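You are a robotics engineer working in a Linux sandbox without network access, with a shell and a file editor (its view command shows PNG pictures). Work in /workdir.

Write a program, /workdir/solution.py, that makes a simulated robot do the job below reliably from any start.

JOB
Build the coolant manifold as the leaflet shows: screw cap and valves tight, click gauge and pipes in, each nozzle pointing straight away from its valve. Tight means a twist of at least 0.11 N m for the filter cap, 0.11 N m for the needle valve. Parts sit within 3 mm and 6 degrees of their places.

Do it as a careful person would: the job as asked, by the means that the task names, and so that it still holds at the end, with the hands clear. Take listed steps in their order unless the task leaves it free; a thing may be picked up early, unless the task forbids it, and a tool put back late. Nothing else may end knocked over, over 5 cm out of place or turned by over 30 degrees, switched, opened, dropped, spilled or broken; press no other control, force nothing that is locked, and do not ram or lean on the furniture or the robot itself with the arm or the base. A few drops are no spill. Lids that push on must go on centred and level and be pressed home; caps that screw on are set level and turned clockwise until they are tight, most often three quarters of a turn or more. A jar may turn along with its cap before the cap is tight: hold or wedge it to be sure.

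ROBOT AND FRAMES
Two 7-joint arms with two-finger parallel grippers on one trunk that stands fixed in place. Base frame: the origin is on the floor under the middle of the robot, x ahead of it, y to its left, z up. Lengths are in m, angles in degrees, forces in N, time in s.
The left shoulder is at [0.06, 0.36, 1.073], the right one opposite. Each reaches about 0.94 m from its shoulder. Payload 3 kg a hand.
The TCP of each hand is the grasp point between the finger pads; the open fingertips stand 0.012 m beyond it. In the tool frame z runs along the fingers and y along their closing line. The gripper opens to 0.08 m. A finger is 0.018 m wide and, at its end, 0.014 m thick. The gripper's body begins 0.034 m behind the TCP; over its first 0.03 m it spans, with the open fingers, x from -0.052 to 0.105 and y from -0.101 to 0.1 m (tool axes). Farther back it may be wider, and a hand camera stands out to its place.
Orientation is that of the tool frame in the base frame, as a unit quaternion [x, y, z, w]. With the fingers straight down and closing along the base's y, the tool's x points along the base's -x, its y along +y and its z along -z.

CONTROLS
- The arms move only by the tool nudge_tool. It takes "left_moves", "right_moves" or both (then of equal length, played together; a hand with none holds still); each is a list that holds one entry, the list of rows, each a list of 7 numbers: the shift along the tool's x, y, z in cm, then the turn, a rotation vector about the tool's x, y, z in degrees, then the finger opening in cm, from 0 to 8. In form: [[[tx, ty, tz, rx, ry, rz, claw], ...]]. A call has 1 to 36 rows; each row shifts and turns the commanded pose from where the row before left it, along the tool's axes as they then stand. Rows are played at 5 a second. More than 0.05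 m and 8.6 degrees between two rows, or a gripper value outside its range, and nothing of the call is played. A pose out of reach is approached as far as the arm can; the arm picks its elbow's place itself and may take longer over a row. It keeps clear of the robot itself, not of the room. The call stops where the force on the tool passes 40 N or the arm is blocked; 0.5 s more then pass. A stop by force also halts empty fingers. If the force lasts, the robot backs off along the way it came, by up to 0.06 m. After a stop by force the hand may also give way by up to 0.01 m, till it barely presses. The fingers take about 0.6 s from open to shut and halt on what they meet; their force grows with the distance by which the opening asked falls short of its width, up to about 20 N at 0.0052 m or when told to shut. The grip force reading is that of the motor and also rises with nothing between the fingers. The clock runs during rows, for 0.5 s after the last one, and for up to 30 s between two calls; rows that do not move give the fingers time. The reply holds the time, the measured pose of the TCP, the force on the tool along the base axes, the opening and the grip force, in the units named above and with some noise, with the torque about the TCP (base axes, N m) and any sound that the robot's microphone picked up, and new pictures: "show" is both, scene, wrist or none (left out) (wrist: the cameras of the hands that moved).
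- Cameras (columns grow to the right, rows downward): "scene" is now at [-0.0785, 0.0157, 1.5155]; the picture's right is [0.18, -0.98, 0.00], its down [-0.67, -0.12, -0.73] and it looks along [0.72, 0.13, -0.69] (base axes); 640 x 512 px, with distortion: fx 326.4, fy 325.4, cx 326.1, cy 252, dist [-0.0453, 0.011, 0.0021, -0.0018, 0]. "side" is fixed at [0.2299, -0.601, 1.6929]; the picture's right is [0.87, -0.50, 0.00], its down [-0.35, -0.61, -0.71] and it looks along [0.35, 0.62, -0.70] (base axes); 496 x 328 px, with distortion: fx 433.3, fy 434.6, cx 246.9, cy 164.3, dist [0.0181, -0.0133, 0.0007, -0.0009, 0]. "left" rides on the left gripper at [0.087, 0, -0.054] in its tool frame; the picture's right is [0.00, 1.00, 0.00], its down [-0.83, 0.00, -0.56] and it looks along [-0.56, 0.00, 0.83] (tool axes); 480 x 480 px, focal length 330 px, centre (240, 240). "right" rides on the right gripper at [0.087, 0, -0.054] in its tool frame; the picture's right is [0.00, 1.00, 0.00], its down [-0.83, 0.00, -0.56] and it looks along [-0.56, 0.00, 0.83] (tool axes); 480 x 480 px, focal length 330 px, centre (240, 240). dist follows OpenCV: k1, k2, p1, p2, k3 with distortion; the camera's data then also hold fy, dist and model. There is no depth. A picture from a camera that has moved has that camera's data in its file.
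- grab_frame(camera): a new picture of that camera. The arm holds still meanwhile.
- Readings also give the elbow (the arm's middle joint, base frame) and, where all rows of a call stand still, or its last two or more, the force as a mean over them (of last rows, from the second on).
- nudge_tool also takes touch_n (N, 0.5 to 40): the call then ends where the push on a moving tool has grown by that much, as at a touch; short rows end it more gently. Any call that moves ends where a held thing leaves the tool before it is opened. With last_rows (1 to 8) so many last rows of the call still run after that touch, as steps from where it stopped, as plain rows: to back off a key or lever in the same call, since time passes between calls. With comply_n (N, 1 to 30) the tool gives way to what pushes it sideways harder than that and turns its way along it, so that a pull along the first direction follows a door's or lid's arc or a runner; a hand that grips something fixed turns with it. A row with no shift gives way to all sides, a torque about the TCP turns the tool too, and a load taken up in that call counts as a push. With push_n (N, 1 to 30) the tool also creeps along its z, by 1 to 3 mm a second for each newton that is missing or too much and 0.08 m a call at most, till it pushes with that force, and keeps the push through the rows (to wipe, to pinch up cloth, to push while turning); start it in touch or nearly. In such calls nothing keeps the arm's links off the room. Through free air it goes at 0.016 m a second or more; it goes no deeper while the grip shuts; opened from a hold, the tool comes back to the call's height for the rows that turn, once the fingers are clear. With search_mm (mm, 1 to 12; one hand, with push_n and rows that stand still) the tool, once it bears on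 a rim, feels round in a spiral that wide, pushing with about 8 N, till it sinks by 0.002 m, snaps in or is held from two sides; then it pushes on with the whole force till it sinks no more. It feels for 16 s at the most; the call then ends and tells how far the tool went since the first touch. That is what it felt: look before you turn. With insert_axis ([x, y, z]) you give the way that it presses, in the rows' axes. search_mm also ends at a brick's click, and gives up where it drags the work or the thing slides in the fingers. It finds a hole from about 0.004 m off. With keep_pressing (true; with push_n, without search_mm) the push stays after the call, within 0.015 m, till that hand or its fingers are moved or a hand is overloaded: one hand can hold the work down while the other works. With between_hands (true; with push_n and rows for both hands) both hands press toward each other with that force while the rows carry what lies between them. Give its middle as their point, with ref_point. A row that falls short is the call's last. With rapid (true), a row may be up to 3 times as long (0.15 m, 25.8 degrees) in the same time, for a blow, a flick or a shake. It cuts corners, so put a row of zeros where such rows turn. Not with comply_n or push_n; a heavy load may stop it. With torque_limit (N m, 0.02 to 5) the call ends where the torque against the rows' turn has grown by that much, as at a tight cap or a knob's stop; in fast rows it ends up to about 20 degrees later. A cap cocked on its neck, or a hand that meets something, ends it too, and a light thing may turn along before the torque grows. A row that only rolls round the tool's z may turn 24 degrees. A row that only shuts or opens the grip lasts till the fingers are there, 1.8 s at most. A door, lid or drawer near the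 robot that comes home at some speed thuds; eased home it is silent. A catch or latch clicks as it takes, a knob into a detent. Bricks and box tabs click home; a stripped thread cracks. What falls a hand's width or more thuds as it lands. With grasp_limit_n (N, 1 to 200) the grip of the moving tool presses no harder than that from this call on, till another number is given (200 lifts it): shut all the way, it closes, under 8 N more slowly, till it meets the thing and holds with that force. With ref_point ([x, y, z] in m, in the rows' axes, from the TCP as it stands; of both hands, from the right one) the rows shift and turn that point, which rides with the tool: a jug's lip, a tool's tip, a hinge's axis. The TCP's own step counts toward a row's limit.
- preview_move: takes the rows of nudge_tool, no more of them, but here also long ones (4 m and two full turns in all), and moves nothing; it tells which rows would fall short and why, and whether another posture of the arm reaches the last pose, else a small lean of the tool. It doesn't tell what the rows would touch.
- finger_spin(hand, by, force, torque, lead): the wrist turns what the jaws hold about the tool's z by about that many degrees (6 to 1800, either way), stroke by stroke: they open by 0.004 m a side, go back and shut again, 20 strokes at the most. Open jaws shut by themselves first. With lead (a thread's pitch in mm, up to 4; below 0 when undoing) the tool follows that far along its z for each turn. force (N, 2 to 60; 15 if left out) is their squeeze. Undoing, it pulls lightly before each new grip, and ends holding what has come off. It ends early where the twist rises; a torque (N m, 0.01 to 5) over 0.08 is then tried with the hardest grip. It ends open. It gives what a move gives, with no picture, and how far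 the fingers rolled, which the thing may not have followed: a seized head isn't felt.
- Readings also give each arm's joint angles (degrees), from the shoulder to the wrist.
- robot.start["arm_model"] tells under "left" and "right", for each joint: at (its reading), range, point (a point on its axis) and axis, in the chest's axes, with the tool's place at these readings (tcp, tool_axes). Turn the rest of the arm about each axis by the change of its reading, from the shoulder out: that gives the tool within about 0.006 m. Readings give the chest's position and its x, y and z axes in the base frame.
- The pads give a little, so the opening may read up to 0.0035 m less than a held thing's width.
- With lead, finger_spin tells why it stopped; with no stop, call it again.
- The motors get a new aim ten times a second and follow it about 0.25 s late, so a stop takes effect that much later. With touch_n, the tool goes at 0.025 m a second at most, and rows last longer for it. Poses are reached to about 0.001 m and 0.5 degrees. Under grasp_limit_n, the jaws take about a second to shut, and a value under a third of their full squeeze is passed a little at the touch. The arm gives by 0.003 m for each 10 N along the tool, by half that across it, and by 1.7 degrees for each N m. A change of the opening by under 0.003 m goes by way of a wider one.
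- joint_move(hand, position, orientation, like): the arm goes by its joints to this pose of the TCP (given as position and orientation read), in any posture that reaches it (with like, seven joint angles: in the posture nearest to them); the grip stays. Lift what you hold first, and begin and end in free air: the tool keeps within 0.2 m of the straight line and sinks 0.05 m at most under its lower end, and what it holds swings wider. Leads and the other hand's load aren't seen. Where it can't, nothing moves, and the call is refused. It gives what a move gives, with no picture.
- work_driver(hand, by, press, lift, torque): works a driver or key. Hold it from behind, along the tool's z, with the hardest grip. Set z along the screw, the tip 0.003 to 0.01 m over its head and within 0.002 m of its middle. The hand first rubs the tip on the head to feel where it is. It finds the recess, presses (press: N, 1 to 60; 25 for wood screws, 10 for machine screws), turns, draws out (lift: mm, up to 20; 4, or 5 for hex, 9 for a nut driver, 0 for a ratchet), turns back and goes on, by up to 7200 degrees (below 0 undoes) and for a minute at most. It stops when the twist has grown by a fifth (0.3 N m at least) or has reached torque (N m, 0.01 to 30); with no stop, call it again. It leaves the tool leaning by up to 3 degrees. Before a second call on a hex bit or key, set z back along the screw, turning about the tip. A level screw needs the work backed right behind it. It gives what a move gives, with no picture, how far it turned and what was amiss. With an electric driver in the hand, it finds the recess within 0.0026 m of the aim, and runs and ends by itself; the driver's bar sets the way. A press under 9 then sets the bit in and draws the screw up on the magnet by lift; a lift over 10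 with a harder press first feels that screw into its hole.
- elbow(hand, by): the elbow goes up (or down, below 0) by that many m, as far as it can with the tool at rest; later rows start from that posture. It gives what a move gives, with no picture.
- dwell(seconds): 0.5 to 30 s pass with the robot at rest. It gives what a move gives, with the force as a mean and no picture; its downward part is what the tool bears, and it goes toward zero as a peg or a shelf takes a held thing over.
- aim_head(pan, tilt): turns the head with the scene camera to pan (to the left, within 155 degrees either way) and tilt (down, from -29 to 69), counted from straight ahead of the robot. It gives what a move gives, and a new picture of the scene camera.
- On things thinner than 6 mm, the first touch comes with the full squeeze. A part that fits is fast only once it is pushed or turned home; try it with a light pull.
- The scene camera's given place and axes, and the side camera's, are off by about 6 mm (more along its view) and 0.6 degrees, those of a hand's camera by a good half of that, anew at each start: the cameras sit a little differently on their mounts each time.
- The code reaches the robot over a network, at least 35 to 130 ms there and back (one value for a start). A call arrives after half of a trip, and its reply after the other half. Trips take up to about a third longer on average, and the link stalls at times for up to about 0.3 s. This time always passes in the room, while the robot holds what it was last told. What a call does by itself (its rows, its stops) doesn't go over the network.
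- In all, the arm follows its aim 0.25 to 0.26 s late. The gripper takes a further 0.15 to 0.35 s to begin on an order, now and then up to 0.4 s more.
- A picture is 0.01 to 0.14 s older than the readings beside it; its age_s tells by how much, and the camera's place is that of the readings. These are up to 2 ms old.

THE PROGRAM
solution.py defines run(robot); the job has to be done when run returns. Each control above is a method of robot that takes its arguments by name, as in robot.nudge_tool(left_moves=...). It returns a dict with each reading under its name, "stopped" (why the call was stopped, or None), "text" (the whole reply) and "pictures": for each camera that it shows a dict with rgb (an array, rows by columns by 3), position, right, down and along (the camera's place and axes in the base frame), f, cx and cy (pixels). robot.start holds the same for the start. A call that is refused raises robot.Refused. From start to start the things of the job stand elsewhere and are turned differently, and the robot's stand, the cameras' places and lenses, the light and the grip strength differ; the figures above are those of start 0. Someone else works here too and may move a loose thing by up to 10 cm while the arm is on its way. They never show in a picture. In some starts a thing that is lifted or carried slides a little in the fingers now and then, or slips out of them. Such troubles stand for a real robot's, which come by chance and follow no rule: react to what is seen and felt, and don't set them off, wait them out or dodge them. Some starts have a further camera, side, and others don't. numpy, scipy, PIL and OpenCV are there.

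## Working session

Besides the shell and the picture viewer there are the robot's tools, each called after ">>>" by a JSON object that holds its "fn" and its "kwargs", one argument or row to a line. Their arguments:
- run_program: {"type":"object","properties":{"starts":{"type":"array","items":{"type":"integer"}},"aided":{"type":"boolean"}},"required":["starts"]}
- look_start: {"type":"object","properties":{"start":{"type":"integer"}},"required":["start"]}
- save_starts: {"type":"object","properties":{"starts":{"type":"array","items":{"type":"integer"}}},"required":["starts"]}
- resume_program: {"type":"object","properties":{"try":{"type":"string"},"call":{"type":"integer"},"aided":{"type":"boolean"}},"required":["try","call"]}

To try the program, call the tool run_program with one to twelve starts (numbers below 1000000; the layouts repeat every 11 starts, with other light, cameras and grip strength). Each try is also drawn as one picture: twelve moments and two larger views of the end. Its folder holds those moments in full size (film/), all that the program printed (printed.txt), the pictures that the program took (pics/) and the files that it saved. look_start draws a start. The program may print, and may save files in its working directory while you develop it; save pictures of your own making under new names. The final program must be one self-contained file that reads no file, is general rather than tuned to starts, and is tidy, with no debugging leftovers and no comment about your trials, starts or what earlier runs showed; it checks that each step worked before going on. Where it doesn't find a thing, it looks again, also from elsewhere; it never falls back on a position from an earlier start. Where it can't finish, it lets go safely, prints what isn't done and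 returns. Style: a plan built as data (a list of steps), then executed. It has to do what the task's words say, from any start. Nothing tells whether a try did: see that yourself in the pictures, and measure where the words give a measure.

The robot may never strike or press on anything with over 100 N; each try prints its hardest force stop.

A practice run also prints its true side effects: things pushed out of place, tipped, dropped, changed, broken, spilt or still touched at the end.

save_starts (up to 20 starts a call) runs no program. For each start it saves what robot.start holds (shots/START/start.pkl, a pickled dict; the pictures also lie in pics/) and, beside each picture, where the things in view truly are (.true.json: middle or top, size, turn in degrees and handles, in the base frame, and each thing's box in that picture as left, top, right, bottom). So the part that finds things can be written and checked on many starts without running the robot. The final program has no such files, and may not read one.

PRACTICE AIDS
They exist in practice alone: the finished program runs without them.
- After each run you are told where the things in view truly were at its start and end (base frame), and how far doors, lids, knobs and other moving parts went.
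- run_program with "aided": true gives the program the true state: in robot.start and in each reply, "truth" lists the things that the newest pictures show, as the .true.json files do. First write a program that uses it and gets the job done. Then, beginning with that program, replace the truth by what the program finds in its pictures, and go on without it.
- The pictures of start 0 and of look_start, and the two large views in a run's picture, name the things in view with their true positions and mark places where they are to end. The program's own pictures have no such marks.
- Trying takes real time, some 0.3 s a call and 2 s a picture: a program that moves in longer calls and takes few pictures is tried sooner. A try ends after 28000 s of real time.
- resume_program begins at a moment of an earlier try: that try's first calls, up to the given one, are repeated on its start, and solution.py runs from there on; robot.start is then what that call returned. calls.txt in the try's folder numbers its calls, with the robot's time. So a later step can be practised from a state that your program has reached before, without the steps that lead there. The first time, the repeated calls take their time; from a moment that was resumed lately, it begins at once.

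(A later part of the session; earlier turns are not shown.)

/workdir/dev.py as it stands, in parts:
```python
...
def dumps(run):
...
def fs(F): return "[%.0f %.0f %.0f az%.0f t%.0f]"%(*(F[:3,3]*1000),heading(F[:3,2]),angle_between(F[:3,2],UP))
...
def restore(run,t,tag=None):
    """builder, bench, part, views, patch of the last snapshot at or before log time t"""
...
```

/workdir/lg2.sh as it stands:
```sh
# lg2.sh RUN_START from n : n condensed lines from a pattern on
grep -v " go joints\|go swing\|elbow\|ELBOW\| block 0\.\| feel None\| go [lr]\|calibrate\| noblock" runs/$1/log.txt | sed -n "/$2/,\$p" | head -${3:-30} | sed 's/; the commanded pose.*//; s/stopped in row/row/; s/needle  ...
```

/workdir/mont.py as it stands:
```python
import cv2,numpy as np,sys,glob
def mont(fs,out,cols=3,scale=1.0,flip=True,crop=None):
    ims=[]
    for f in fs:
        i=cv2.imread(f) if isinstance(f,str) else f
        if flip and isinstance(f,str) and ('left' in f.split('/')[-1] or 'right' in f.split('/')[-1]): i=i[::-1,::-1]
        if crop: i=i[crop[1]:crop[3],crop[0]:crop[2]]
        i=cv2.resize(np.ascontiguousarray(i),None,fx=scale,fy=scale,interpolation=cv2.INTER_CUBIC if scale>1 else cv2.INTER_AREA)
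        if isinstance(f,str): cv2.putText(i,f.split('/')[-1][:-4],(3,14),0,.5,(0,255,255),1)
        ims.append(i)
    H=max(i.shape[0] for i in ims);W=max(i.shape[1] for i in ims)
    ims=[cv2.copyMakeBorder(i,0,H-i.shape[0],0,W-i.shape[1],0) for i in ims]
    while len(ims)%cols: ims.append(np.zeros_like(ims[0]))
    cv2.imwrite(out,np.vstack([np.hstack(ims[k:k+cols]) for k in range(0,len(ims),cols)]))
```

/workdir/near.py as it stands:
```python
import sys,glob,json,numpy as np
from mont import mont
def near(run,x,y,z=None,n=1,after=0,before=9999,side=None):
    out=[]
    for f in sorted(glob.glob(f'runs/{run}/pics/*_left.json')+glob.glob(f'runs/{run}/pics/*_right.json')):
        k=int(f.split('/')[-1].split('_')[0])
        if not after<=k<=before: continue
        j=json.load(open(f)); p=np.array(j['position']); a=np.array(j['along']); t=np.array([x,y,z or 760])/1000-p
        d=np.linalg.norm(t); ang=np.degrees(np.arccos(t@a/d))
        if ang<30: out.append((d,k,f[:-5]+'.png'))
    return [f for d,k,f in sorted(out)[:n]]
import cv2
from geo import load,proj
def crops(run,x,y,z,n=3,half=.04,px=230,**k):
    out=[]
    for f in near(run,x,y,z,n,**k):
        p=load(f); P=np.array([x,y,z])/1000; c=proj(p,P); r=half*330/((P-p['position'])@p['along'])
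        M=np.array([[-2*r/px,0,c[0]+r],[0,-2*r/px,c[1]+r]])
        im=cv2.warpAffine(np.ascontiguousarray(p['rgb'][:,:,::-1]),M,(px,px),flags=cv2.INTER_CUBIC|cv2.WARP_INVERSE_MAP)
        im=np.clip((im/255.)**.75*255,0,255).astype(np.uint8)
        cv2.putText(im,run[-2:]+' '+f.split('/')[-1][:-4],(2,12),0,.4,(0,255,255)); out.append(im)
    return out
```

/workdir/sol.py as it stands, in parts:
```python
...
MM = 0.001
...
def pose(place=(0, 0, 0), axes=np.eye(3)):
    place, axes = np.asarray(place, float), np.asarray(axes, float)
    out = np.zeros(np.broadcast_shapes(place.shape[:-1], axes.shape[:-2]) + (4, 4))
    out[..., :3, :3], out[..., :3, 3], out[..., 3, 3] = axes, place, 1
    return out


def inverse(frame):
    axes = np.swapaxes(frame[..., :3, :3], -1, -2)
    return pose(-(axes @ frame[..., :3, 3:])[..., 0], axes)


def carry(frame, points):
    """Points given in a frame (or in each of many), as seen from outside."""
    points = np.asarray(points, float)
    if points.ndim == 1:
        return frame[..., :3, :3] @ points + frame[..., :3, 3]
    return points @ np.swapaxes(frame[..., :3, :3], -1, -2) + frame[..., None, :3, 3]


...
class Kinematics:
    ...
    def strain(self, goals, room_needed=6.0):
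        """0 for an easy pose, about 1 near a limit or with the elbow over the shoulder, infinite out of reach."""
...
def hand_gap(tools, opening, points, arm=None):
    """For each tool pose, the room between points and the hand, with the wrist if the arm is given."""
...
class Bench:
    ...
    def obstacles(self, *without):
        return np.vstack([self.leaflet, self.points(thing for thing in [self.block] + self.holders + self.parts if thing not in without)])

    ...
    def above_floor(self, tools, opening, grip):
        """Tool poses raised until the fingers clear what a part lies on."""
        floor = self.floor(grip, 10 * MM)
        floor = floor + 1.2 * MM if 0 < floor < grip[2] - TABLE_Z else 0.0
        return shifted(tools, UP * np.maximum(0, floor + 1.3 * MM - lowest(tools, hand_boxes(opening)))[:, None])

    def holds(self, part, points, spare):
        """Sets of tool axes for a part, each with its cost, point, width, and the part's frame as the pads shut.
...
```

```bash
cd /workdir; sh lg2.sh 019_start63 "Done: click.*gauge" 45 125; echo; sh lg2.sh 019_start73 "Done: screw third" 75 115
```

```text
1317 Done: click gauge in
1356 short 0.641 [767 -173 746 y-49 t0.1] [767 -175 746 y-49 t0.1]
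1364 short 0.73 [767 -175 746 y-48 t0.3] [767 -173 746 y-49 t0.1]
1364 grasp 2.48 right 19 True 0.0072
1374 closed 0.698 0.0071 42 [0.6, -0.2, -0.0] 0.0381
1383 SETBACK right arm stopped:  hand): held thing left tool
1385 way out 0 [66.30000305175781, 69.0, 68.9000015258789, 69.0999984741211, 69.0]
1424 short 0.117 [765 -178 746 y93 t0.1] None
1424 middle 0.646 [733 -217 746 y-23 t0.2] [733 -218 746 y-23 t0.1]
1424 tall 0.671 [802 -131 746 y-38 t0.6] [802 -132 746 y-38 t0.2]
1434 short 0.552 [707 -139 743 y-63 t66.1] None
1494 carry 9 [712 70 767 y-15 t180.0] [664 65 767 y73 t180.0] 3
1531 lifted [-0.26, 0.09, -13.11] [-0.05, 0.0, 0.0]
1542 feel  [-0.2, 0.4, -10.5]
1543 way out 0 [5.199999809265137, 7.5, 7.400000095367432, 7.599999904632568, 7.5]
1585 short 0 [769 -177 746 y100 t0.2] None
1585 middle 0.648 [734 -218 746 y-23 t0.3] [733 -217 746 y-23 t0.2]
1585 tall 0.662 [802 -131 746 y-38 t0.6] [802 -131 746 y-38 t0.6]
1597 short 0.546 [708 -138 742 y-64 t65.1] None
1597 SETBACK there was no way to take short
1602 way out 0 [150.3000030517578, 154.0, 153.89999389648438, 154.1999969482422, 154.0]
1673 short 0.0355 [767 -169 746 y77 t0.0] None
1673 middle 0.641 [734 -217 746 y-23 t0.2] [734 -218 746 y-23 t0.3]
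1673 tall 0.668 [803 -131 746 y-39 t0.4] [802 -131 746 y-38 t0.6]
1680 short 0.518 [707 -139 743 y-63 t65.5] None
1680 SETBACK there was no way to take short
1684 way out 0 [134.3000030517578, 137.8000030517578, 137.60000610351562, 137.89999389648438, 137.8000030517578]
1751 short 0.0508 [764 -170 746 y46 t0.1] None
1751 middle 0.72 [733 -218 746 y-23 t0.1] [734 -217 746 y-23 t0.2]
1751 tall 0.747 [802 -132 746 y-38 t0.4] [803 -131 746 y-39 t0.4]
1756 short 0.52 [708 -139 743 y-64 t65.8] None
1756 SETBACK there was no way to take short
1760 way out 0 [148.3000030517578, 152.0, 151.8000030517578, 152.1999969482422, 152.0]
1821 short 0.0539 [763 -169 746 y44 t0.1] None
1821 middle 0.707 [733 -218 746 y-23 t0.1] [733 -218 746 y-23 t0.1]
1821 tall 0.727 [802 -132 746 y-38 t0.2] [802 -132 746 y-38 t0.4]
1827 short 0.501 [708 -138 743 y-64 t65.5] None
1827 SETBACK there was no way to take short
1831 way out 0 [149.0, 152.6999969482422, 152.5, 152.8000030517578, 152.6999969482422]
1895 short 0.0385 [761 -173 745 y48 t0.1] None
1895 middle 0.694 [733 -218 746 y-23 t0.1] [733 -218 746 y-23 t0.1]
1895 tall 0.73 [802 -132 746 y-38 t0.3] [802 -132 746 y-38 t0.2]
1902 short 0.501 [707 -138 742 y-63 t65.6] None
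1902 SETBACK there was no way to take short
1907 way out 0 [146.6999969482422, 150.39999389648438, 150.1999969482422, 150.5, 150.39999389648438]
```

```bash
cd /workdir; cat src/30_bench.py
```

```text
# ---------------------------------------------------------------- what is where, and where a hand can go

HAND = np.array([[(-12, -101, -42), (12, 101, -34)], [(-21, -102, -64), (21, 102, -42)],
                 [(-34, -104, -115), (34, 104, -64)], [(-55, -55, -260), (55, 55, -115)],
                 [(-53, -18, -86), (-20, 18, -44)], [(68, -24, -92), (110, 24, -47)]]) * MM
WRIST = np.array([(0, -70, 0), (40, 70, 0)]) * MM
MOVE_COST, RISE_COST = 3.0, 50.0
BLOCK_LIFT, PART_LIFT, PART_MARGIN = 10 * MM, 22 * MM, 12 * MM
MOST_LEAN = 86.0
PLUMB = np.array([[0, 0, 0], [0, 0, 1.0]])

# frame: the thing's frame on the tool once the pads have shut.
# sure: the grasp tells how the part is turned about its axis, so that the part can be made fast from it.
Grasp = namedtuple("Grasp", "cost arm tool frame width opening sure")
# frame: the held thing's frame on the tool. shape, quality: what the camera saw of it when it was taken.
Held = namedtuple("Held", "arm thing frame width sure shape quality", defaults=(None,) * 4)


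def box_gap(frames, box, points):
    """For each frame, the least distance between points and a box that rides in it."""
    if not len(points):
        return np.full(len(frames), np.inf)
    into, points = np.float32(inverse(frames)), np.float32(points)
    middle, half = np.float32(box.mean(-2)).reshape(-1, 3), np.float32(np.ptp(box, axis=-2) / 2).reshape(-1, 3)
    gaps = []
    for chunk in np.array_split(into, 1 + len(into) * len(points) // 100000):
        local = chunk[:, :3, :3] @ points.T + chunk[:, :3, 3:]
        gaps.append(np.min([(np.maximum(abs(local - m[:, None]) - h[:, None], 0) ** 2).sum(1).min(1, initial=9)
                            for m, h in zip(middle, half)], 0))
    return np.sqrt(np.concatenate(gaps))


def box_lift(frames, box, points, margin):
    """For each frame, how far it has to rise for its boxes to pass over the points with a margin."""
    into, points = np.float32(inverse(frames)), np.float32(points)
    local = into[:, :3, :3] @ points.T + into[:, :3, 3:]
    up = np.where(abs(into[:, :3, 2:3]) < 1e-4, np.float32(1e-4), into[:, :3, 2:3])
    lifts = []
    for low, high in np.float32(np.sort(box.reshape(-1, 2, 3), 1) + [[-margin], [margin]]):
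        near, far = (local - low[:, None]) / up, (local - high[:, None]) / up
        enter, leave = np.minimum(near, far).max(1), np.maximum(near, far).min(1)
        lifts.append(np.where(enter < leave, leave, -1).max(1, initial=-1))
    return np.max(lifts, 0)


def lowest(frames, box):
    """For each frame, the height of the lowest corner of its boxes above the table."""
    up = frames[:, 2, :3]
    middle, half = box.mean(-2).reshape(-1, 3), np.ptp(box, axis=-2).reshape(-1, 3) / 2
    return (up @ middle.T - abs(up) @ half.T).min(1) + frames[:, 2, 3] - TABLE_Z


def hand_boxes(opening):
    finger = np.array([[(-9.5, 0, -12), (9.5, 15, 12.3)], [(-11, 2, -34), (11, 27, -12)]]) * MM + LEFT * opening / 2
    return np.vstack([HAND, finger, finger * [1, -1, 1]])


def hand_gap(tools, opening, points, arm=None):
    """For each tool pose, the room between points and the hand, with the wrist if the arm is given."""
    if len(tools) and len(points):
        middle = tools[:, :3, 3].mean(0)
        points = points[np.linalg.norm(points - middle, axis=1) < 0.33 + np.linalg.norm(tools[:, :3, 3] - middle, axis=1).max()]
    gap = box_gap(tools, hand_boxes(opening), points)
    if arm:
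        back, z = tools[:, :3, 3] - 0.207 * tools[:, :3, 2], tools[:, :3, 2]
        inward = arm.model.shoulder + 0.15 * UP - back
        inward = unit(inward - z * np.sum(inward * z, 1, keepdims=True))
        wrist = pose(back + 0.088 * inward, np.stack([inward, np.cross(z, inward), z], -1))
        gap = np.minimum(gap, np.minimum(box_gap(wrist, WRIST, points), lowest(wrist, WRIST)) - 0.06)
    return gap


def clearance(arm, tools, opening, points, held=None, level=0.0):
    """Likewise with what the hand holds, and with the table up to a level."""
    gap = np.minimum(hand_gap(tools, opening, points, arm), lowest(tools, hand_boxes(opening)) - level)
    if held:
        frames, box = tools @ held.frame, held.thing.kind.box
        gap = np.minimum(gap, np.minimum(box_gap(frames, box, points), lowest(frames, box) - level))
    return gap


def lean_of(tools):
    return angle_between(tools[..., :3, 2], -UP)


def pad_axes(tool):
    """Level along the pads, across them, and up."""
    return np.column_stack([unit(np.cross(tool[:3, 1], UP)), tool[:3, 1], UP])


def between_pads(frame, kind):
    """A standing part's frame on the tool once the pads have centred it and squared it up."""
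    z = unit(frame[:3, 2] * [1, 0, 1])
    x = frame[:3, 0] * [1, not kind.bent, 1]
    x = unit(x - z * (x @ z))
    axes = np.column_stack([x, np.cross(z, x), z])
    touch = UP * inverse(frame)[2, 3]
    return pose(carry(frame, touch) * [1, 0, 1] - axes @ touch, axes)


def axes_across(line, on_ends):
    """Tool axes from above with the pads on both sides of a line, or on its two ends."""
    if on_ends:
        closing = unit(line * [1, 1, 0]) * np.array([[1], [-1]])[:2 * (abs(line[2]) < 0.5)]
    else:
        closing = turn(line, np.arange(0, 360, 12.0)) @ unit(np.cross(line, UP + 1e-6 * AHEAD))
        closing = closing[abs(closing[:, 2]) < 0.45]
    index, lean = combinations(range(len(closing)), (0, -10, 10, -20, 20, -27, 27, -35, 35, -45, 45, -55, 55))
    y = closing[index.astype(int)]
    z = (turn(y, lean) @ unit(y * y[:, 2:] - UP)[..., None])[..., 0]
    return np.stack([np.cross(y, z), y, z], -1)


def raising_hold(kind):
    """The frame on the tool of a part that was taken off the bare table for standing it up."""
    rest = next(rest for rest, _ in kind.rests if abs(rest[2, 2]) < 0.5)
    tool = pose(carry(rest, kind.holds[0][0]), hand_axes(heading(-rest[:3, 2]), 20 if kind.bent else 27))
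    return inverse(shifted(tool, UP * max(0.0, 1.3 * MM - lowest(tool[None], hand_boxes(kind.width))[0]))) @ rest


class Thing:
    """A thing on the table. step is the step whose hole it sits in, sunk how much of its foot is hidden."""

    def __init__(self, kind, frame=None, sunk=0.0):
        self.kind, self.frame, self.sunk, self.step, self.fast = kind, frame, sunk, None, False

    @property
    def upright(self):
        return angle_between(self.frame[:3, 2], UP) < 12

    @property
    def middle(self):
        return carry(self.frame, self.kind.box.mean(0))


class Bench:
    """What the robot knows of the table, and the plans that follow from it. Nothing here moves."""

    def __init__(self, arms, table, leaflet):
        self.arms, self.table = arms, table
        self.leaflet = np.vstack([leaflet + height * UP for height in np.arange(0.01, 0.32, 0.025)])
        self.block = Thing(BLOCK)
        self.holders = []
        self.unknown = TALL.box[1, 2] + 0.01
        self.parts = [Thing(step.part) for step in PLAN]

    def mounted(self):
        return [part for part in self.parts if part.step]

    def set_block(self, frame):
        for part in self.mounted():
            part.frame = frame @ inverse(self.block.frame) @ part.frame
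        self.block.frame = frame

    def block_shape(self, without=None):
        """The block as it looks by now."""
        parts = [part for part in self.mounted() if part is not without]
        shape = sum((marks for hole, marks in HOLES.items() if all(p.step.hole != hole for p in self.mounted())), BLOCK.shape)
        for part in parts:
            shape += part.kind.shape.above(part.sunk).placed(inverse(self.block.frame) @ part.frame)
        return shape

    @staticmethod
    def points(things):
        return np.vstack([np.zeros((0, 3))] + [carry(thing.frame, thing.kind.points) for thing in things if thing.frame is not None])

    def other_parts(self, *without):
        """The shape of all the parts that are known but these."""
        return sum((part.kind.shape.above(part.sunk).placed(part.frame) for part in self.parts
                    if part.frame is not None and part not in without), Shape())

    def obstacles(self, *without):
        return np.vstack([self.leaflet, self.points(thing for thing in [self.block] + self.holders + self.parts if thing not in without)])

    def table_margin(self, points):
        return np.min(np.array(TABLE_SIZE) / 2 - abs(carry(inverse(self.table), points.reshape(-1, 3))[:, :2]), 1).reshape(points.shape[:-1])

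    def block_margin(self, frames):
        return self.table_margin(carry(frames, np.column_stack(combinations((-115, 115), (-32, 32), [0])) * MM)).min(1)

    def floor(self, place, reach):
        """The height above the table of the highest flat top within reach of a place."""
        return max([plate.kind.size[2] for plate in [self.block] + self.holders
                    if np.all(abs(carry(inverse(plate.frame), place)[:2]) < plate.kind.size[:2] / 2 + reach)], default=0.0)

    def vacancy(self, without):
        """A test of whether a place is over the table, not behind the leaflet's foot, and not taken by a known thing."""
        taken = np.vstack([self.obstacles(self.block, *self.holders, *without), carry(self.block.frame, BLOCK.fittings)])
        foot = cv2.convexHull(np.float32(self.leaflet[:, :2])) if len(self.leaflet) else None

        def is_free(place):
            return ((foot is None or cv2.pointPolygonTest(foot, tuple(place[:2]), False) < 0)
                    and self.table_margin(place) > -0.01 and place[2] > TABLE_Z + self.floor(place, -2 * MM)
                    and np.linalg.norm(taken - place, axis=1).min() > 8 * MM)
        return is_free

    def buried(self, kind, frame):
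        """Whether a part would reach deeper into the block than any hole lets it."""
        local = carry(inverse(self.block.frame) @ frame, kind.points)
        return np.all(abs(local) < BLOCK.size * [0.48, 0.45, 0.25], 1).any()

    def route(self, arm, start, goal, opening, points, held=None, highest=0.3):
        """The lowest clear way between two poses, or None. With the block it rather goes round things than over."""
        def room(tools):
            return clearance(arm, tools, opening, points, held)

        def clear(tools):
            off = tools[:, None] - ends
            away = np.linalg.norm(off[..., :2, 3], axis=-1) + 0.05 * np.linalg.norm(off[..., :3, 0], axis=-1)
            return np.all(room(tools) >= np.minimum((at_ends + 0.1 * away).min(1), 8 * MM if with_block else 20 * MM))

        ends, with_block = np.stack([start, goal]), held and held.thing is self.block
        at_ends = 0.8 * room(ends)
        way = arm.between(start, goal, 0.02)
        half = way[len(way) // 2]
        detours = [[], [pose(half[:3, 3], hand_axes(split_axes(half)[1]))]]
        if with_block:
            aside = toward(heading(goal[:3, 3] - start[:3, 3]) + 90)
            detours += [[pose(half[:3, 3] + far * aside, frame[:3, :3])]
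                        for far in (0, 0.05, -0.05, 0.11, -0.11) for frame in (start, goal, half)]
        for rise in (0, 0.02, 0.04, 0.06, 0.09, 0.12, 0.16, 0.22, 0.3):
            level = min(start[2, 3], goal[2, 3]) + rise
            for detour in detours if rise <= highest else ():
                way = [raised(point, level) for point in (start, *detour, goal)]
                if any(self.table_margin(point[:3, 3]) < 0.06 for point in detour) and held:
                    continue
                tools = np.concatenate([arm.between(a, b, 0.015) for a, b in zip(way, way[1:])])
                if clear(tools[::4]) and clear(tools) and np.isfinite(arm.model.strain([*tools[1::2], *way[1:]], 2.0)).all():
                    return way[int(level <= start[2, 3]):] + [goal] * int(level > goal[2, 3])
        return None

    def low_route(self, arm, start, goal, points, held):
        """A way on which a held part stays low and off the table's edge, so that a slip does little harm; or None."""
        hand, box = hand_boxes(held.width), held.thing.kind.box
        points = points[np.argsort(-points[:, 2])]
        tops = points[np.unique((points[:, :2] / (6 * MM)).round(), axis=0, return_index=True)[1]]

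        def leg(a, b):
            tools = arm.between(a, b, 0.015)
            parts, near = tools @ held.frame, tops[box_gap(pose(tops), PLUMB, tools[::3, :3, 3] * [1, 1, 0] + UP) < 0.25]
            lift = np.max([box_lift(tools, hand, near, PART_MARGIN), box_lift(parts, box, near, PART_MARGIN),
                           PART_LIFT - lowest(parts, box), PART_MARGIN - lowest(tools, hand)], 0)
            return shifted(tools, lift[:, None] * UP)

        asides = [np.zeros(3), *0.07 * toward(np.arange(0, 360, 45.0))]
        outs = [(shifted(start, aside), leg(start, shifted(start, aside))) for aside in asides]
        backs = [(shifted(goal, aside), leg(shifted(goal, aside), goal)) for aside in asides]
        ways, first = [], leg(start, start)
        for (out, leaving), (back, coming) in itertools.product(outs, backs):
            way = np.concatenate([first, leaving, leg(out, back), coming])
            index = np.arange(len(way))
            ramps = way[:, 2, 3] - 0.015 * np.maximum(0, abs(index - index[:, None]) - 1)
            way[:, 2, 3] = np.max([ramps.max(1), start[2, 3] - 0.015 * index, goal[2, 3] - 0.015 * index[::-1]], 0)
            parts = way @ held.frame
            risk = lowest(parts, box) + 0.03 + 0.2 * ramp(self.table_margin(parts[:, :3, 3]), 0.07, 0.0)
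            ways.append((risk.sum() + 10 * risk.max(), way))
        for _, way in sorted(ways, key=lambda entry: entry[0])[:12]:
            if np.isfinite(arm.model.strain(way, 2.0)).all() and hand_gap(way, held.width, points, arm).min() > 5 * MM:
                return [*way, goal]
        return None

    def way_out(self, arm, rise):
        """The way on which opened fingers leave a thing: straight up, or first back where they would catch under it."""
        points, backs = self.obstacles(), arm.tool @ pose(-np.array([0, 15, 25, 35, 45])[:, None] * MM * UP)
        gaps = [hand_gap(np.concatenate([arm.between(arm.tool, back, 4 * MM), shifted(back, np.linspace(0, rise, 12)[:, None] * UP)]),
                         arm.width, points).min() for back in backs]
        back = backs[np.argmax(np.minimum(gaps, 0.8 * min(5 * MM, hand_gap(backs[:1], arm.width, points)[0])))]
        log("way out", np.linalg.norm((back - arm.tool)[:3, 3]), (np.array(gaps) / MM).round(1))
        return back, shifted(back, rise * UP)

    def rate(self, arm, tools, opening, points, rise, gap_needed=2.5 * MM):
        """The cost of poses that the hand comes down to from above; infinite where it can't."""
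        cost = np.where(lowest(tools, hand_boxes(opening)) > 1 * MM, arm.model.strain(tools) + arm.doubt(tools), np.inf)
        for height in (0, rise / 3, rise * 2 / 3, rise):
            live = np.flatnonzero(np.isfinite(cost))
            gap = hand_gap(shifted(tools[live], height * UP), opening, points, arm)
            cost[live] += np.where(gap > gap_needed, (0.6 if height else 2.0) * ramp(gap, 10 * MM, 0) ** 2, np.inf)
< truncated lines 278-349 >
...045, min(2.5 * MM, play / 2)), tools):
                        if np.isfinite(cost):
                            in_hand = between_pads(inverse(tool) @ taken, kind) if part.upright else inverse(tool) @ taken
                            found.append(Grasp(cost, arm, tool, in_hand, width, opening, part.upright))
            if found and min(grasp.cost for grasp in found) < (2.5 if part.upright else 5.0) + tight:
                break
        return sorted(found, key=lambda grasp: grasp.cost)

    def put_costs(self, arm, part, in_hand, width, frames):
        """The costs of bringing a held part to each of the frames."""
        tools = frames @ inverse(in_hand)
        cost = self.rate(arm, tools, width + 7 * MM, self.obstacles(part), 0.05, 1.5 * MM)
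        return np.where(lean_of(tools) < MOST_LEAN, cost + 1.5 * ramp(lean_of(tools), 55, MOST_LEAN) ** 2, np.inf)

    def seat_frames(self, step, any_facing=False):
        step = stopover(step) if any_facing else step
        facings = np.arange(0, 360, 15.0) if step.facing is None or any_facing else np.array([step.facing], float)
        return self.block.frame @ seat(step, step.home, facings)

    def transfer(self, part, grasps, frames):
        """The best grasp that also lets the part down at one of the frames: (cost, grasp), or None."""
        groups = {}
        for grasp in grasps:
            tools = frames @ inverse(grasp.frame)
            if np.any((lean_of(tools) < MOST_LEAN) & (lowest(tools, hand_boxes(grasp.width)) > 1 * MM)):
                group = groups.setdefault((grasp.arm, grasp.width), {})
                if len(group) * len(frames) < 400:
                    group.setdefault(tuple(grasp.frame[:3, 2 * (len(frames) > 1):].ravel().round(2)), grasp)
        plans = []
        for (arm, width), group in groups.items():
            own = list(group.values())
            in_hands = np.repeat([grasp.frame for grasp in own], len(frames), 0)
            cost = self.put_costs(arm, part, in_hands, width, np.tile(frames, (len(own), 1, 1)))
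            plans += [(grasp.cost + best, grasp) for grasp, best in zip(own, cost.reshape(len(own), -1).min(1)) if np.isfinite(best)]
        return min(plans, key=lambda plan: plan[0], default=None)

    def bare_places(self, part, step, arms, bringer=None):
        """A few places on the table with room round them, from which the arms get to the step's hole; the best first."""
        points = self.obstacles(part)
        spots = Patch(self.table, np.array(TABLE_SIZE) / 2 - 0.08, 0.03).places.reshape(-1, 3)
        room = box_gap(pose(spots), PLUMB, points) - part.kind.box[1, 2] / 2
        tall = box_gap(pose(spots), PLUMB, points[points[:, 2] > TABLE_Z + 0.05])
        hole = carry(self.block.frame, seat(step, 0)[:3, 3])
        cost = np.min([reach_cost(arm, spots) + np.minimum(reach_cost(arm, hole), 5) for arm in arms], 0)
        cost += reach_cost(bringer, spots) if bringer else 0.0
        cost += np.where(room > 0.025, 2 * ramp(room, 0.08, 0.02) + 2 * ramp(tall, 0.2, 0.1), np.inf)
        cost += 4 * np.linalg.norm(spots - part.middle, axis=1) + 2 * ramp(self.table_margin(spots), 0.16, 0.06)
        for _ in range(6):
            if np.isfinite(cost.min()):
                spot = spots[cost.argmin()]
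                cost[np.linalg.norm(spots - spot, axis=1) < 0.07] = np.inf
                yield spot

    def standing_frames(self, part, step, bringer=None):
        """For each bare place, the frames of a part that stands just above it."""
        for spot in () if part.kind.bent else self.bare_places(part, step, self.arms, bringer):
            yield pose(spot + 2 * MM * UP, turn(UP, np.arange(0, 360, 15.0)))

    def raising_arms(self, part, step):
        """The arms that could stand a part up if it lay well."""
        return [arm for arm in self.arms if not part.kind.bent or np.isfinite(
            self.put_costs(arm, part, raising_hold(part.kind), part.kind.width, self.seat_frames(step, True)).min())]

    def lying_frame(self, held, step):
        """Where to lay a held part, as flat as its hold allows and turned so that it can be raised from there; or None."""
        kind, points = held.thing.kind, self.obstacles(held.thing)
        lean, aside = combinations(np.arange(-49, 36, 7), (-24, -12, 0, 12, 24))
        tools = pose(axes=hand_axes(0 * lean, lean) @ turn(AHEAD, aside))
        body = carry(tools @ held.frame, kind.points)
        bottom = np.minimum(body[..., 2].min(1), lowest(tools, hand_boxes(held.width + 12 * MM)) + TABLE_Z - 0.5 * MM)
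        fall = body[..., 2].mean(1) - bottom + 0.03 * abs((tools @ held.frame)[:, 2, 2]) + 0.1 * MM * np.hypot(lean, aside)
        flat = shifted(tools @ held.frame, np.c_[-body.mean(1)[:, :2], 2 * MM - bottom])[np.argsort(fall)[:5]]
        turned = (pose(axes=turn(UP, np.arange(0, 360, 15.0))) @ flat[:, None]).reshape(-1, 4, 4)
        arms, plans = self.raising_arms(held.thing, step) or self.arms, []
        for rank, spot in enumerate(self.bare_places(held.thing, step, arms, held.arm)):
            frames = shifted(turned, spot)
            onward = pose(carry(frames, kind.holds[0][0]) * [1, 1, 0] + (TABLE_Z + 0.03) * UP, hand_axes(heading(-frames[:, :3, 2]), 24))
            cost = self.put_costs(held.arm, held.thing, held.frame, held.width + 5 * MM, frames)
            cost += np.repeat(np.sort(fall)[:5], 24) / (5 * MM) + 0.5 * rank
            cost += np.min([self.rate(arm, onward, kind.width + 0.016, points, 0.045).clip(max=9) for arm in arms], 0)
            plans.append((cost.min(), frames[cost.argmin()]))
        cost, frame = min(plans, key=lambda plan: plan[0], default=(np.inf, None))
        return frame if np.isfinite(cost) else None

    def block_costs(self, frames, steps):
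        """For frames of the block: the cost of each of the steps to come, infinite where it can't be done."""
        loose = [part for part in self.parts if not part.step and part.frame is not None]
        points = self.obstacles(self.block, *self.mounted())
        tall = points[points[:, 2] > TABLE_Z + 0.07]
        costs, takers = [], {}
        for index, step in enumerate(steps):
            holes = carry(frames, seat(step, 0)[:3, 3])
            part = [part for part in loose if part.kind is step.part][sum(s.part is step.part for s in steps[:index]):][:1]
            gone = [other for other in loose if other.kind in [s.part for s in steps[:index]] and other.kind.bent]
            gone += [self.block, *self.mounted()]
            grasps = self.grasps(part[0], gone) if part else []
            if step.part.bent and not (grasps and grasps[0].sure):
                grasps = [Grasp(0.0, arm, None, raising_hold(step.part), None, None, False) for arm in self.arms]
            if step.part.bent:
                cost = np.full(len(frames), np.inf)
                live = np.flatnonzero(np.isfinite(np.sum(costs, 0))) if costs else np.arange(len(frames))
                others = np.vstack([carry(seat(s, s.home), s.part.points) for s in PLAN[:PLAN.index(step)]] + [BLOCK.points])
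                grasps = list({(grasp.arm, *grasp.frame.ravel().round(2)): grasp for grasp in grasps[::-1]}.values())
                grasps.sort(key=lambda grasp: grasp.cost)
                seats = [seat(step, step.home)] if grasps[0].sure else seat(stopover(step), step.rest + 6, np.arange(0, 360, 30.0))
                tools = np.array([frame @ inverse(grasp.frame) for grasp in grasps for frame in seats])
                fits = (hand_gap(tools, step.part.width + 7 * MM, others) > 3 * MM) & (lean_of(tools) < MOST_LEAN)
                for which in np.flatnonzero(fits & (lowest(shifted(tools, TABLE_Z * UP), HAND) > 0))[:6 if grasps[0].sure else None]:
                    there, grasp = frames[live] @ tools[which], grasps[which // len(seats)]
                    arm = grasp.arm
                    own = arm.model.strain(there)
                    fine = np.isfinite(own)
                    own[fine] += arm.model.strain(shifted(there[fine], 0.05 * UP))
                    own[fine] += np.where(hand_gap(there[fine], 0.02, tall[::3], arm) > 0.025, 0, np.inf)
                    cost[live] = np.minimum(cost[live], 0.6 * own + grasp.cost - grasps[0].cost)
            else:
                cost = np.min([reach_cost(arm, holes) + min([5.0 if grasps else 0.0] + [g.cost - grasps[0].cost for g in grasps if g.arm is arm])
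                               for arm in self.arms], 0)
                room = box_gap(pose(holes), PLUMB, tall[::3])
                cost += np.where(room > 0.115, ramp(room, 0.15, 0.115), np.inf)
            beside = carry(frames, seat(step, 0)[:3, 3] - 0.05 * LEFT * step.part.bent)
            costs.append(cost + (0.3 + 0.5 * step.part.bent) * ramp(self.table_margin(beside), 0.12, 0.03))
        return np.array(costs).T

    def block_goals(self, steps, clear_of=None):
        """Free places for the block, the best first: (frame, the number of steps that it serves, cost).

        Its own place is among them, and comes cheaper by the trouble of a move.
        """
        spots = Patch(self.table @ pose(-0.15 * AHEAD), (0.15, 0.55), 0.025).places.reshape(-1, 3)
        spots = spots[np.isfinite(np.min([reach_cost(arm, spots) for arm in self.arms], 0))]
        index, yaw = combinations(np.arange(len(spots)), heading(self.table[:3, 0]) + np.arange(0, 360, 15))
        frames = pose(spots[index.astype(int)], turn(UP, yaw))
        edge = self.block_margin(frames)
        frames, edge = frames[edge > 0.012], edge[edge > 0.012]
        points = self.obstacles(self.block, *self.mounted()) * [1, 1, 0] + TABLE_Z * UP
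        room = box_gap(frames, BLOCK.box, np.unique((points * 2).round(2) / 2, axis=0))
        trouble = (MOVE_COST + 7 * ramp(room, 0.05, 0.01) ** 2 + 4 * ramp(edge, 0.06, 0.005) ** 2
                   + 4 * np.linalg.norm(frames[:, :3, 3] - self.block.frame[:3, 3], axis=1)
                   + angle_between(frames[:, :3, 0], self.block.frame[:3, 0]) / 180)
        frames = np.concatenate([self.block.frame[None], frames[room > 0.016]])
        left = np.arange(len(steps))[::-1]
        total = np.cumsum(self.block_costs(frames, steps), 1) + (left > 0) * (MOVE_COST + 2 + 0.6 * left)
        total += np.append(0, trouble[room > 0.016])[:, None]
        if clear_of:
            total += 30 * ramp(box_gap(frames, BLOCK.box, carry(clear_of.frame, clear_of.kind.points)), 0.12, 0.02)[:, None]
        order = [i for i in np.argsort(total.min(1)) if np.isfinite(total[i].min())]
        return [(frames[i] if i else self.block.frame, total[i].argmin() + 1, total[i].min()) for i in order]

    def block_grasps(self, frame, spots, tilts=(0,), costs=None):
        """Grasps across the block at a frame: the tool poses on the block, and each arm's costs added to those given."""
        x, z, yaw, lean, tilt = combinations(spots, (19, 27), (0, 180), (0, -12, 12, -22, 22, -32, 32, -42, 42), tilts)
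        tools = pose(np.c_[x, 0 * x, z] * MM, turn(AHEAD, tilt) @ hand_axes(yaw, lean))
        points = np.vstack([self.obstacles(self.block, *self.mounted())]
                           + [carry(frame @ inverse(self.block.frame) @ p.frame, p.kind.points) for p in self.mounted()]
                           + [carry(frame, BLOCK.points)])
        base = (lean / 40) ** 2 + (tilt / 8) ** 2 + (z - 19) / 20 + abs(x - BLOCK_BALANCE) / (40 if len(tilts) > 1 else 6)
        costs = base + (np.zeros((len(self.arms), 1)) if costs is None else costs)
        for arm, cost in zip(self.arms, costs):
            live = np.isfinite(cost)
            cost[live] += self.rate(arm, frame @ tools[live], OPEN, points, 0.06)
        return tools, costs

    def plan_carry(self, goals, clear_of=None):
        """How to lift the block to one of the goals: (grasp, the tool's pose there, steps served), or None."""
        spots = BLOCK_BALANCE + np.array([0, 7, 12] if self.mounted() else [0])
        tools, here = self.block_grasps(self.block.frame, spots)
        points = self.obstacles(self.block, *self.mounted(), clear_of)
        best, plan, routed = np.inf, None, [self.block.frame]
        for frame, served, cost in goals[:250]:
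            if len(routed) > 40 or cost + np.min(here) >= best - 0.3:
                break
            if any(np.abs(frame - other)[:3].dot([0.1, 0.1, 0, 1]).max() < 0.04 for other in routed):
                continue
            costs = cost + self.block_grasps(frame, spots, costs=here)[1]
            routed += [frame] * int(costs.min() < best)
            for arm, own in zip(self.arms, costs):
                if own.min() < best:
                    tool = tools[own.argmin()]
                    start, goal = (shifted(place @ tool, BLOCK_LIFT * UP) for place in (self.block.frame, frame))
                    held = Held(arm, self.block, inverse(tool))
                    way = self.route(arm, start, goal, BLOCK.size[1], points, held, min(0.3, (best - own.min()) / RISE_COST))
                    if way:
                        best = own.min() + RISE_COST * (max(point[2, 3] for point in way) - goal[2, 3])
                        plan = Grasp(best, arm, self.block.frame @ tool, held.frame, BLOCK.size[1], OPEN, True), frame @ tool, served
        return plan

    def plan_pull(self):
        """How to draw a block that is too far for lifting nearer: (grasp, the tool's pose then), or None."""
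        tools, costs = self.block_grasps(self.block.frame, np.arange(-100, 101, 20), (0, -8, 8, -14, 14))
        points = self.obstacles(self.block, *self.mounted())
        best = (0.01, None)
        for arm, cost in zip(self.arms, costs):
            for index, aside in itertools.product(np.argsort(cost)[:min(8, np.isfinite(cost).sum())], (0, -25, 25, -50, 50)):
                tool = self.block.frame @ tools[index]
                shifts = toward(arm.model.bearing(self.block.frame[:3, 3]) + 180 + aside) * np.arange(0, 0.091, 0.01)[:, None]
                frames, hands = shifted(self.block.frame, shifts), shifted(tool, shifts)
                room = box_gap(frames, BLOCK.box, points)
                clear = (room > min(0.015, room[0] - 1 * MM)) & (hand_gap(hands, 0.07, points, arm) > 4 * MM)
                clear &= np.isfinite(arm.model.strain(hands)) & (self.block_margin(frames) > 0.04)
                last = max(0, np.cumprod(clear).sum() - 1)
                gain = np.linalg.norm(shifts[last]) * math.cos(math.radians(aside)) / (1 + cost[index] / 10)
                if gain > best[0]:
                    best = (gain, (Grasp(cost[index], arm, tool, inverse(tools[index]), BLOCK.size[1], OPEN, False), hands[last]))
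        return best[1]


def reach_cost(arm, places):
    """The cost of working at places with the fingers straight down."""
    distance = np.linalg.norm((places - arm.model.shoulder)[..., :2], axis=-1)
    return np.where((distance > 0.36) & (distance < 0.765), 1.5 * ramp(distance, 0.68, 0.765) ** 2 + ramp(distance, 0.5, 0.36), np.inf)
```

```bash
cd /workdir; sed -n 276,352p src/30_bench.py; sh lg2.sh 019_start73 "Done: screw.*third" 70 105
```

```text
            gap = hand_gap(shifted(tools[live], height * UP), opening, points, arm)
            cost[live] += np.where(gap > gap_needed, (0.6 if height else 2.0) * ramp(gap, 10 * MM, 0) ** 2, np.inf)
        live = np.flatnonzero(np.isfinite(cost))
        cost[live] += 0.3 * arm.model.strain(shifted(tools[live], rise * UP))
        return cost

    def viewpoints(self, arm, target, distance, count, held, off_plumb=32.0, facing=None, unlike=None):
        """Poses from which the hand's camera sees a target, as different as is comfortable."""
        bearing = float(arm.model.bearing(target))
        yaw, lean, span = combinations(bearing + np.arange(-180, 180, 15), (-25, -12, 0, 12, 25, 40), (1, 1.3, 1.7))
        camera = pose(axes=hand_axes(yaw, lean, bearing)) @ CAMERA_MOUNT
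        aim = unit(camera[:, :3, 2] - 0.08 * camera[:, :3, 1])
        tools = pose(target - aim * distance * span[:, None] - camera[:, :3, 3], hand_axes(yaw, lean, bearing))
        cost = arm.model.strain(tools) + ((angle_between(aim, -UP) - off_plumb) / 20) ** 2 + (lean / 40) ** 2 + 4 * (span - 1)
        cost += 0 if facing is None else (wrap(yaw - facing) / 40) ** 2
        cost += 0.2 * (wrap(yaw - split_axes(arm.tool)[1]) / 180) ** 2
        live = np.flatnonzero(np.isfinite(cost))
        points = self.obstacles(held.thing) if held else self.obstacles()
        cost[live[clearance(arm, tools[live], OPEN, points, held, self.unknown) < 0.025]] = np.inf
        chosen = []
        for _ in range(count):
            if unlike is not None:
                cost += 6 * ramp(angle_between(aim, unlike), 48, 0) ** 2
            if np.isfinite(cost.min()):
                chosen.append((cost.min(), tools[cost.argmin()]))
                unlike = aim[cost.argmin()]
                cost[cost.argmin()] = np.inf
        return chosen

    def above_floor(self, tools, opening, grip):
        """Tool poses raised until the fingers clear what a part lies on."""
        floor = self.floor(grip, 10 * MM)
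        floor = floor + 1.2 * MM if 0 < floor < grip[2] - TABLE_Z else 0.0
        return shifted(tools, UP * np.maximum(0, floor + 1.3 * MM - lowest(tools, hand_boxes(opening)))[:, None])

    def holds(self, part, points, spare):
        """Sets of tool axes for a part, each with its cost, point, width, and the part's frame as the pads shut.

        A pipe that stands in a hole turns there, so it can be taken askew.
        """
        kind, frame = part.kind, part.frame
        if not part.upright:
            for rank, (point, axis, width) in enumerate(kind.holds[:None if spare else 1]):
                axes = axes_across(frame[:3, 2 if axis is None else axis], axis is None)
                yield axes, min(rank, 1) + (axis is None) + (axes[:, 2, 1] / 0.3) ** 2, point, width, frame
        elif kind.bent:
            spout = np.array([[0, kind.box[0, 1], kind.box[1, 2] - 12 * MM], kind.box[1] + 0.06 * UP])
            for twist in (0, -12, 12, -24, 24, -36, 36, -50, 50):
                turned = frame @ pose(axes=turn(UP, np.linspace(0, twist, 6)))
                if not twist or box_gap(turned, spout, points).min() > 5 * MM:
                    axes = hand_axes(*combinations(heading(turned[-1, :3, 0]) + np.array([0, 180]), np.arange(-50, 51, 5)))
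                    yield axes, abs(twist) / 40 + 0.5 * (axes[:, :, 0] @ turned[-1, :3, 0] > 0), kind.grip, kind.width, turned[-1]
        else:
            leans = (0, -10, 10, -20, 20, -30, 30, -40, 40, -48, 48)
            yield hand_axes(*combinations(heading(frame[:3, 0]) + np.arange(0, 360, 15), leans)), 0.0, kind.grip, kind.width, frame

    def grasps(self, part, without=(), spare=False):
        """The ways to take a part where it is, the best first; with spare, also the makeshift ones."""
        kind, frame = part.kind, part.frame
        points, own = self.obstacles(part, *without), carry(frame, kind.points)
        holds, found = list(self.holds(part, points, spare)), []
        for play, tight in ((7 * MM, 0.0), (4 * MM, 1.0), (2 * MM, 2.5)):
            for axes, extra, point, width, taken in holds:
                grip = carry(taken, point)
                opening = width + 2 * MM + 2 * play + 26 * MM * math.tan(math.radians(angle_between(taken[:3, 0], frame[:3, 0])))
                tools = self.above_floor(pose(grip - 4 * MM * axes[:, :, 2], axes), opening, grip)
                tilt = angle_between(-axes[:, :, 2], frame[:3, 2])
                base = tight + extra + (np.minimum(tilt, 90) / 40) ** 2 + (lean_of(tools) / 60) ** 2 + 0.5 * (tilt > 5)
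                fine = (hand_gap(tools, opening, own) > 1.5 * MM) & (abs(carry(inverse(tools), grip)).max(1, initial=0) < 10.5 * MM)
                if kind.bent and not part.upright:
                    fine &= hand_gap(tools, width + 4 * MM, own) > 0.5 * MM
                tools, base = tools[fine], base[fine]
                for arm in self.arms:
                    for cost, tool in zip(base + self.rate(arm, tools, opening, points, 0.045, min(2.5 * MM, play / 2)), tools):
                        if np.isfinite(cost):
                            in_hand = between_pads(inverse(tool) @ taken, kind) if part.upright else inverse(tool) @ taken
                            found.append(Grasp(cost, arm, tool, in_hand, width, opening, part.upright))
1321 Done: screw third valve in
1328 gauge 0.571 [757 552 740 y0 t0.0] [756 553 740 y0 t0.0]
1335 gauge 0.615 [757 553 740 y18 t0.0] [757 552 740 y18 t0.0]
1335 grasp 8.8e-09 left 0 True 0.0392
1345 closed 0.812 0.0388 40 [0.4, -0.0, 0.0] 0.164
1352 SETBACK left arm stopped:  hand): held thing left tool
1354 way out 0 [24.200000762939453, 27.899999618530273, 27.700000762939453, 28.0, 27.899999618530273]
1381 gauge 0.518 [762 546 743 y59 t64.5] None
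1404 gauge 0.559 [761 546 743 y57 t65.0] [762 546 743 y59 t64.5]
1409 gauge 0.532 [762 547 742 y59 t64.0] [761 546 743 y57 t65.0]
1409 grasp 2.13 left 36 False 0.0392
1422 closed 0.667 0.0389 39 [0.1, -0.2, 0.1] 0.102
1447 held 0 0.667 [0.0, 0.0, 0.0] 0
1466 feel  [-1.2, 0.2, 0.3]
1466 hop (0, 0) 29 [-1.0, 0.3] [0.0, 0.0]
1470 held 0.598 0.667 [0.0, -0.0, 0.1] 0
1482 feel  [-0.7, -0.1, 0.1]
1482 hop (1.6, 0) 30 [1.8, -0.6] [1.6, 0.0]
1485 held 0.608 0.667 [0.0, 0.0, 0.1] 0
1491 feel  [-1.3, 0.1, 0.2]
1491 hop (-1.6, 0) 29 [-1.3, 0.3] [-1.6, -0.0]
1494 held 0.602 0.667 [0.0, -0.0, 0.1] 0
1502 feel  [0.1, 0.3, 0.2]
1502 hop (0.8, 1.4) 30 [1.5, 2.0] [0.8, 1.4]
1506 held 0.607 0.667 [0.0, -0.0, 0.1] 0
1517 feel  [-0.6, -0.4, -0.8]
1517 hop (-0.8, -1.4) 30 [-2.0, -2.0] [-0.8, -1.4]
1520 held 0.612 0.667 [0.0, -0.0, 0.1] 1.21e-06
1524 feel  [-1.1, -0.7, 0.8]
1524 hop (-0.8, 1.4) 30 [-0.6, 2.4] [-0.8, 1.4]
1527 held 0.602 0.667 [0.0, -0.0, 0.1] 1.21e-06
1533 hop (0.8, -1.4) 24 [0.5, -0.6] [0.8, -1.4]
1535 in 21 
1537 way out 0 [1.5, 1.5, 1.5, 1.5, 1.5]
1542 check 0.587 [649 520 758 y-163 t0.0] [649 520 759 y-163 t0.0]
1542 off -0.00226 41
1549 gauge 0.671 [649 520 758 y132 t0.0] [649 520 758 y132 t0.0]
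1553 gauge 0.723 [649 520 758 y134 t0.3] [649 520 758 y134 t0.0]
1553 grasp 5.48e-09 left 0.263 True 0.0392
1561 closed 0.767 0.0387 39 [0.7, -0.0, 0.1] 0.00935
1574 held 0.771 0.767 [-0.1, -0.0, 0.1] 0
1582 hop (0, 0) 22 [0.5, -0.6] [0.0, 0.0]
1584 feel  [-0.8, -0.6, -1.1]
1584 down 18 0
1587 press None [-3.63, -3.43, 8.47] snap
1587 in 17 snap
1592 way out 0 [3.0999999046325684, 3.0999999046325684, 3.0999999046325684, 3.0999999046325684, 3.0999999
1598 check 0.571 [649 520 758 y91 t0.0] [649 520 758 y91 t0.0]
1598 off 0.000182 6.57e-16
1598 Done: click gauge in
1626 carry 11 [685 -4 767 y-104 t180.0] [648 565 767 y-88 t180.0] 3
1651 lifted [-0.02, -0.04, -13.34] [0.08, 0.01, 0.02]
1654 SETBACK left arm stopped:  hand): force on tool passed its limit at 40 N (readings are from after st
1656 feel  [-0.3, 0.6, 1.1]
1657 way out 0 [0.0, 0.0, 0.0, 0.0, 0.0]
1686 carry 11 [685 -4 767 y-104 t180.0] [657 485 767 y-90 t180.0] 3
1713 lifted [-0.09, 0.2, -13.29] [0.1, -0.06, 0.0]
1725 feel  [0.4, -1.2, -11.0]
1726 way out 0 [4.0, 6.5, 6.400000095367432, 6.5, 6.5]
1765 short 0.641 [782 -176 746 y-48 t0.1] [782 -177 746 y-47 t0.1]
1770 short 0.729 [782 -177 746 y-47 t0.1] [782 -176 746 y-48 t0.1]
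1770 grasp 2.54 right 20 True 0.0072
1778 closed 0.678 0.0069 40 [1.0, -0.3, 0.0] 0.0208
1783 SETBACK right arm stopped:  hand): held thing left tool
1785 way out 0 [48.29999923706055, 52.099998474121094, 51.900001525878906, 52.20000076293945, 52.09999847
1811 short 0.116 [785 -178 745 y-167 t0.2] None
1811 middle 0.679 [750 -221 746 y-21 t0.2] [749 -221 746 y-22 t0.3]
1811 tall 0.682 [816 -133 746 y-36 t0.6] [815 -133 746 y-36 t0.1]
1819 short 0.573 [743 -138 779 y22 t97.4] None
1843 short 0.667 [743 -138 778 y22 t96.6] [743 -138 779 y22 t97.4]
```

```bash
cd /workdir; cat > t8.py <<'E'
from dev import *
from near import *
n=[int(d['file'].split('/')[-1].split('_')[0]) for d in dumps('runs/019_start63') if d['tag']=='closed' and 'short' in d['kind']][0]
ims=crops('019_start63',745,-150,760,4,.08,260,after=n+1)
mont(ims,'/tmp/a.png',4,flip=False)
E
python t8.py
```

```text
(no output)
```

View /tmp/a.png

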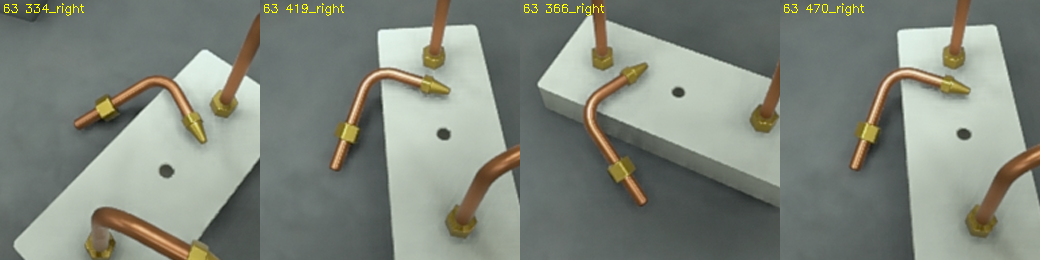

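```bash
cd /workdir; sh lg2.sh 019_start73 "1843 short" 22 120; grep -A8 "1651 lifted" runs/019_start73/log.txt | cut -c1-330; cat > t8.py <<'E'
from dev import *
B,b,p,V,pa=restore('019_start63',1500,'take')
print(fs(p.frame),p.frame.round(2))
kind=p.kind; points=b.obstacles(p); own=carry(p.frame,kind.points)
for axes,extra,point,width,taken in b.holds(p,points,True):
    grip=carry(taken,point); play=.004; opening=width+.002+2*play
    tools=b.above_floor(pose(grip-4*MM*axes[:,:,2],axes),opening,grip)
    f1=hand_gap(tools,opening,own)>1.5*MM; f2=abs(carry(inverse(tools),grip)).max(1,initial=0)<10.5*MM; f3=hand_gap(tools,width+4*MM,own)>.5*MM
    f=f1&f2&f3; g=hand_gap(tools,opening,points); a=b.arms[1]
    print((np.array(point)*1000).round(),(grip*1000).round(),len(tools),f1.sum(),f2.sum(),f3.sum(),f.sum(),'gap',(g[f]>.002).sum(),(g[f].max(initial=0)*1000).round(1),'strain',np.isfinite(a.model.strain(tools[f&(g>.002)])).sum())
E
python t8.py
```

```text
1843 short 0.667 [743 -138 778 y22 t96.6] [743 -138 779 y22 t97.4]
1851 short 0.648 [743 -138 779 y22 t97.0] [743 -138 778 y22 t96.6]
1851 grasp 7.58 right 23 False 0.0072
1861 closed 0.724 0.0067 40 [-0.7, -0.6, 2.3] 6.75
1864 SETBACK there is no place to put short
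1873 held 0.719 0.724 [0.4, -0.2, -0.4] 0.51
1874 SETBACK there is no place to put short
1882 held 0.728 0.724 [-0.1, -0.1, 0.3] 0.407
1883 SETBACK there is no place to put short
1891 held 0.735 0.724 [-0.3, -0.1, 0.6] 0.87
1891 SETBACK there is no place to put short
1899 held 0.741 0.724 [-0.0, -0.0, 0.1] 0.113
1900 SETBACK there is no place to put short
1908 held 0.736 0.724 [-0.1, -0.0, 0.1] 0.257
1909 SETBACK there is no place to put short
1911 set down [719 -377 760 y-75 t91.9]
1928 held 0.743 0.724 [-0.2, 0.0, 1.5] 1.03
1934 feel  [-0.4, -0.5, 1.3]
1935 way out 0 [2.9000000953674316, 3.9000000953674316, 3.799999952316284, 3.9000000953674316, 3.9000000953674316]
1651 lifted [-0.02, -0.04, -13.34] [0.08, 0.01, 0.02]
1651 go left [685.4 -4.5 777.0 y-104.0 t180.0] [777] 1
1654 SETBACK the left arm stopped: stopped in row 7 (left hand): the force on the tool passed its limit at 40 N (the readings are from after the stop); the commanded pose is now the measured one
1656 feel stopped in row 3 (le [-0.3, 0.6, 1.1]
1657 way out 0 [0.0, 0.0, 0.0, 0.0, 0.0]
1660 go left [647.4 400.1 990.7 y-142.1 t168.0] [990] 1
1662 go joints 0 18 -4 104 2 70 32 | -4 18 0 104 1 70 33
1664 noblock 0.175
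1686 carry 11.2 [685.4 -4.5 767.0 y-104.0 t180.0] [657.1 485.1 767.0 y-90.6 t180.0] 3
[708 -139 743 az27 t66] [[ 0.44  0.38  0.82  0.71]
 [-0.9   0.15  0.41 -0.14]
 [ 0.03 -0.91  0.41  0.74]
 [ 0.    0.    0.    1.  ]]
[ 0.  0. 47.] [ 746. -120.  762.] 130 87 110 79 57 gap 0 0.0 strain 0
[0. 0. 8.] [ 714. -136.  747.] 130 62 20 49 13 gap 0 0.0 strain 0
[ 0.  0. 26.] [ 729. -129.  754.] 130 114 76 76 51 gap 0 0.0 strain 0
[26.  0. 70.] [ 777. -133.  773.] 130 122 2 100 2 gap 0 0.0 strain 0
[43.  0. 70.] [ 784. -149.  773.] 130 110 8 82 8 gap 0 0.0 strain 0
```

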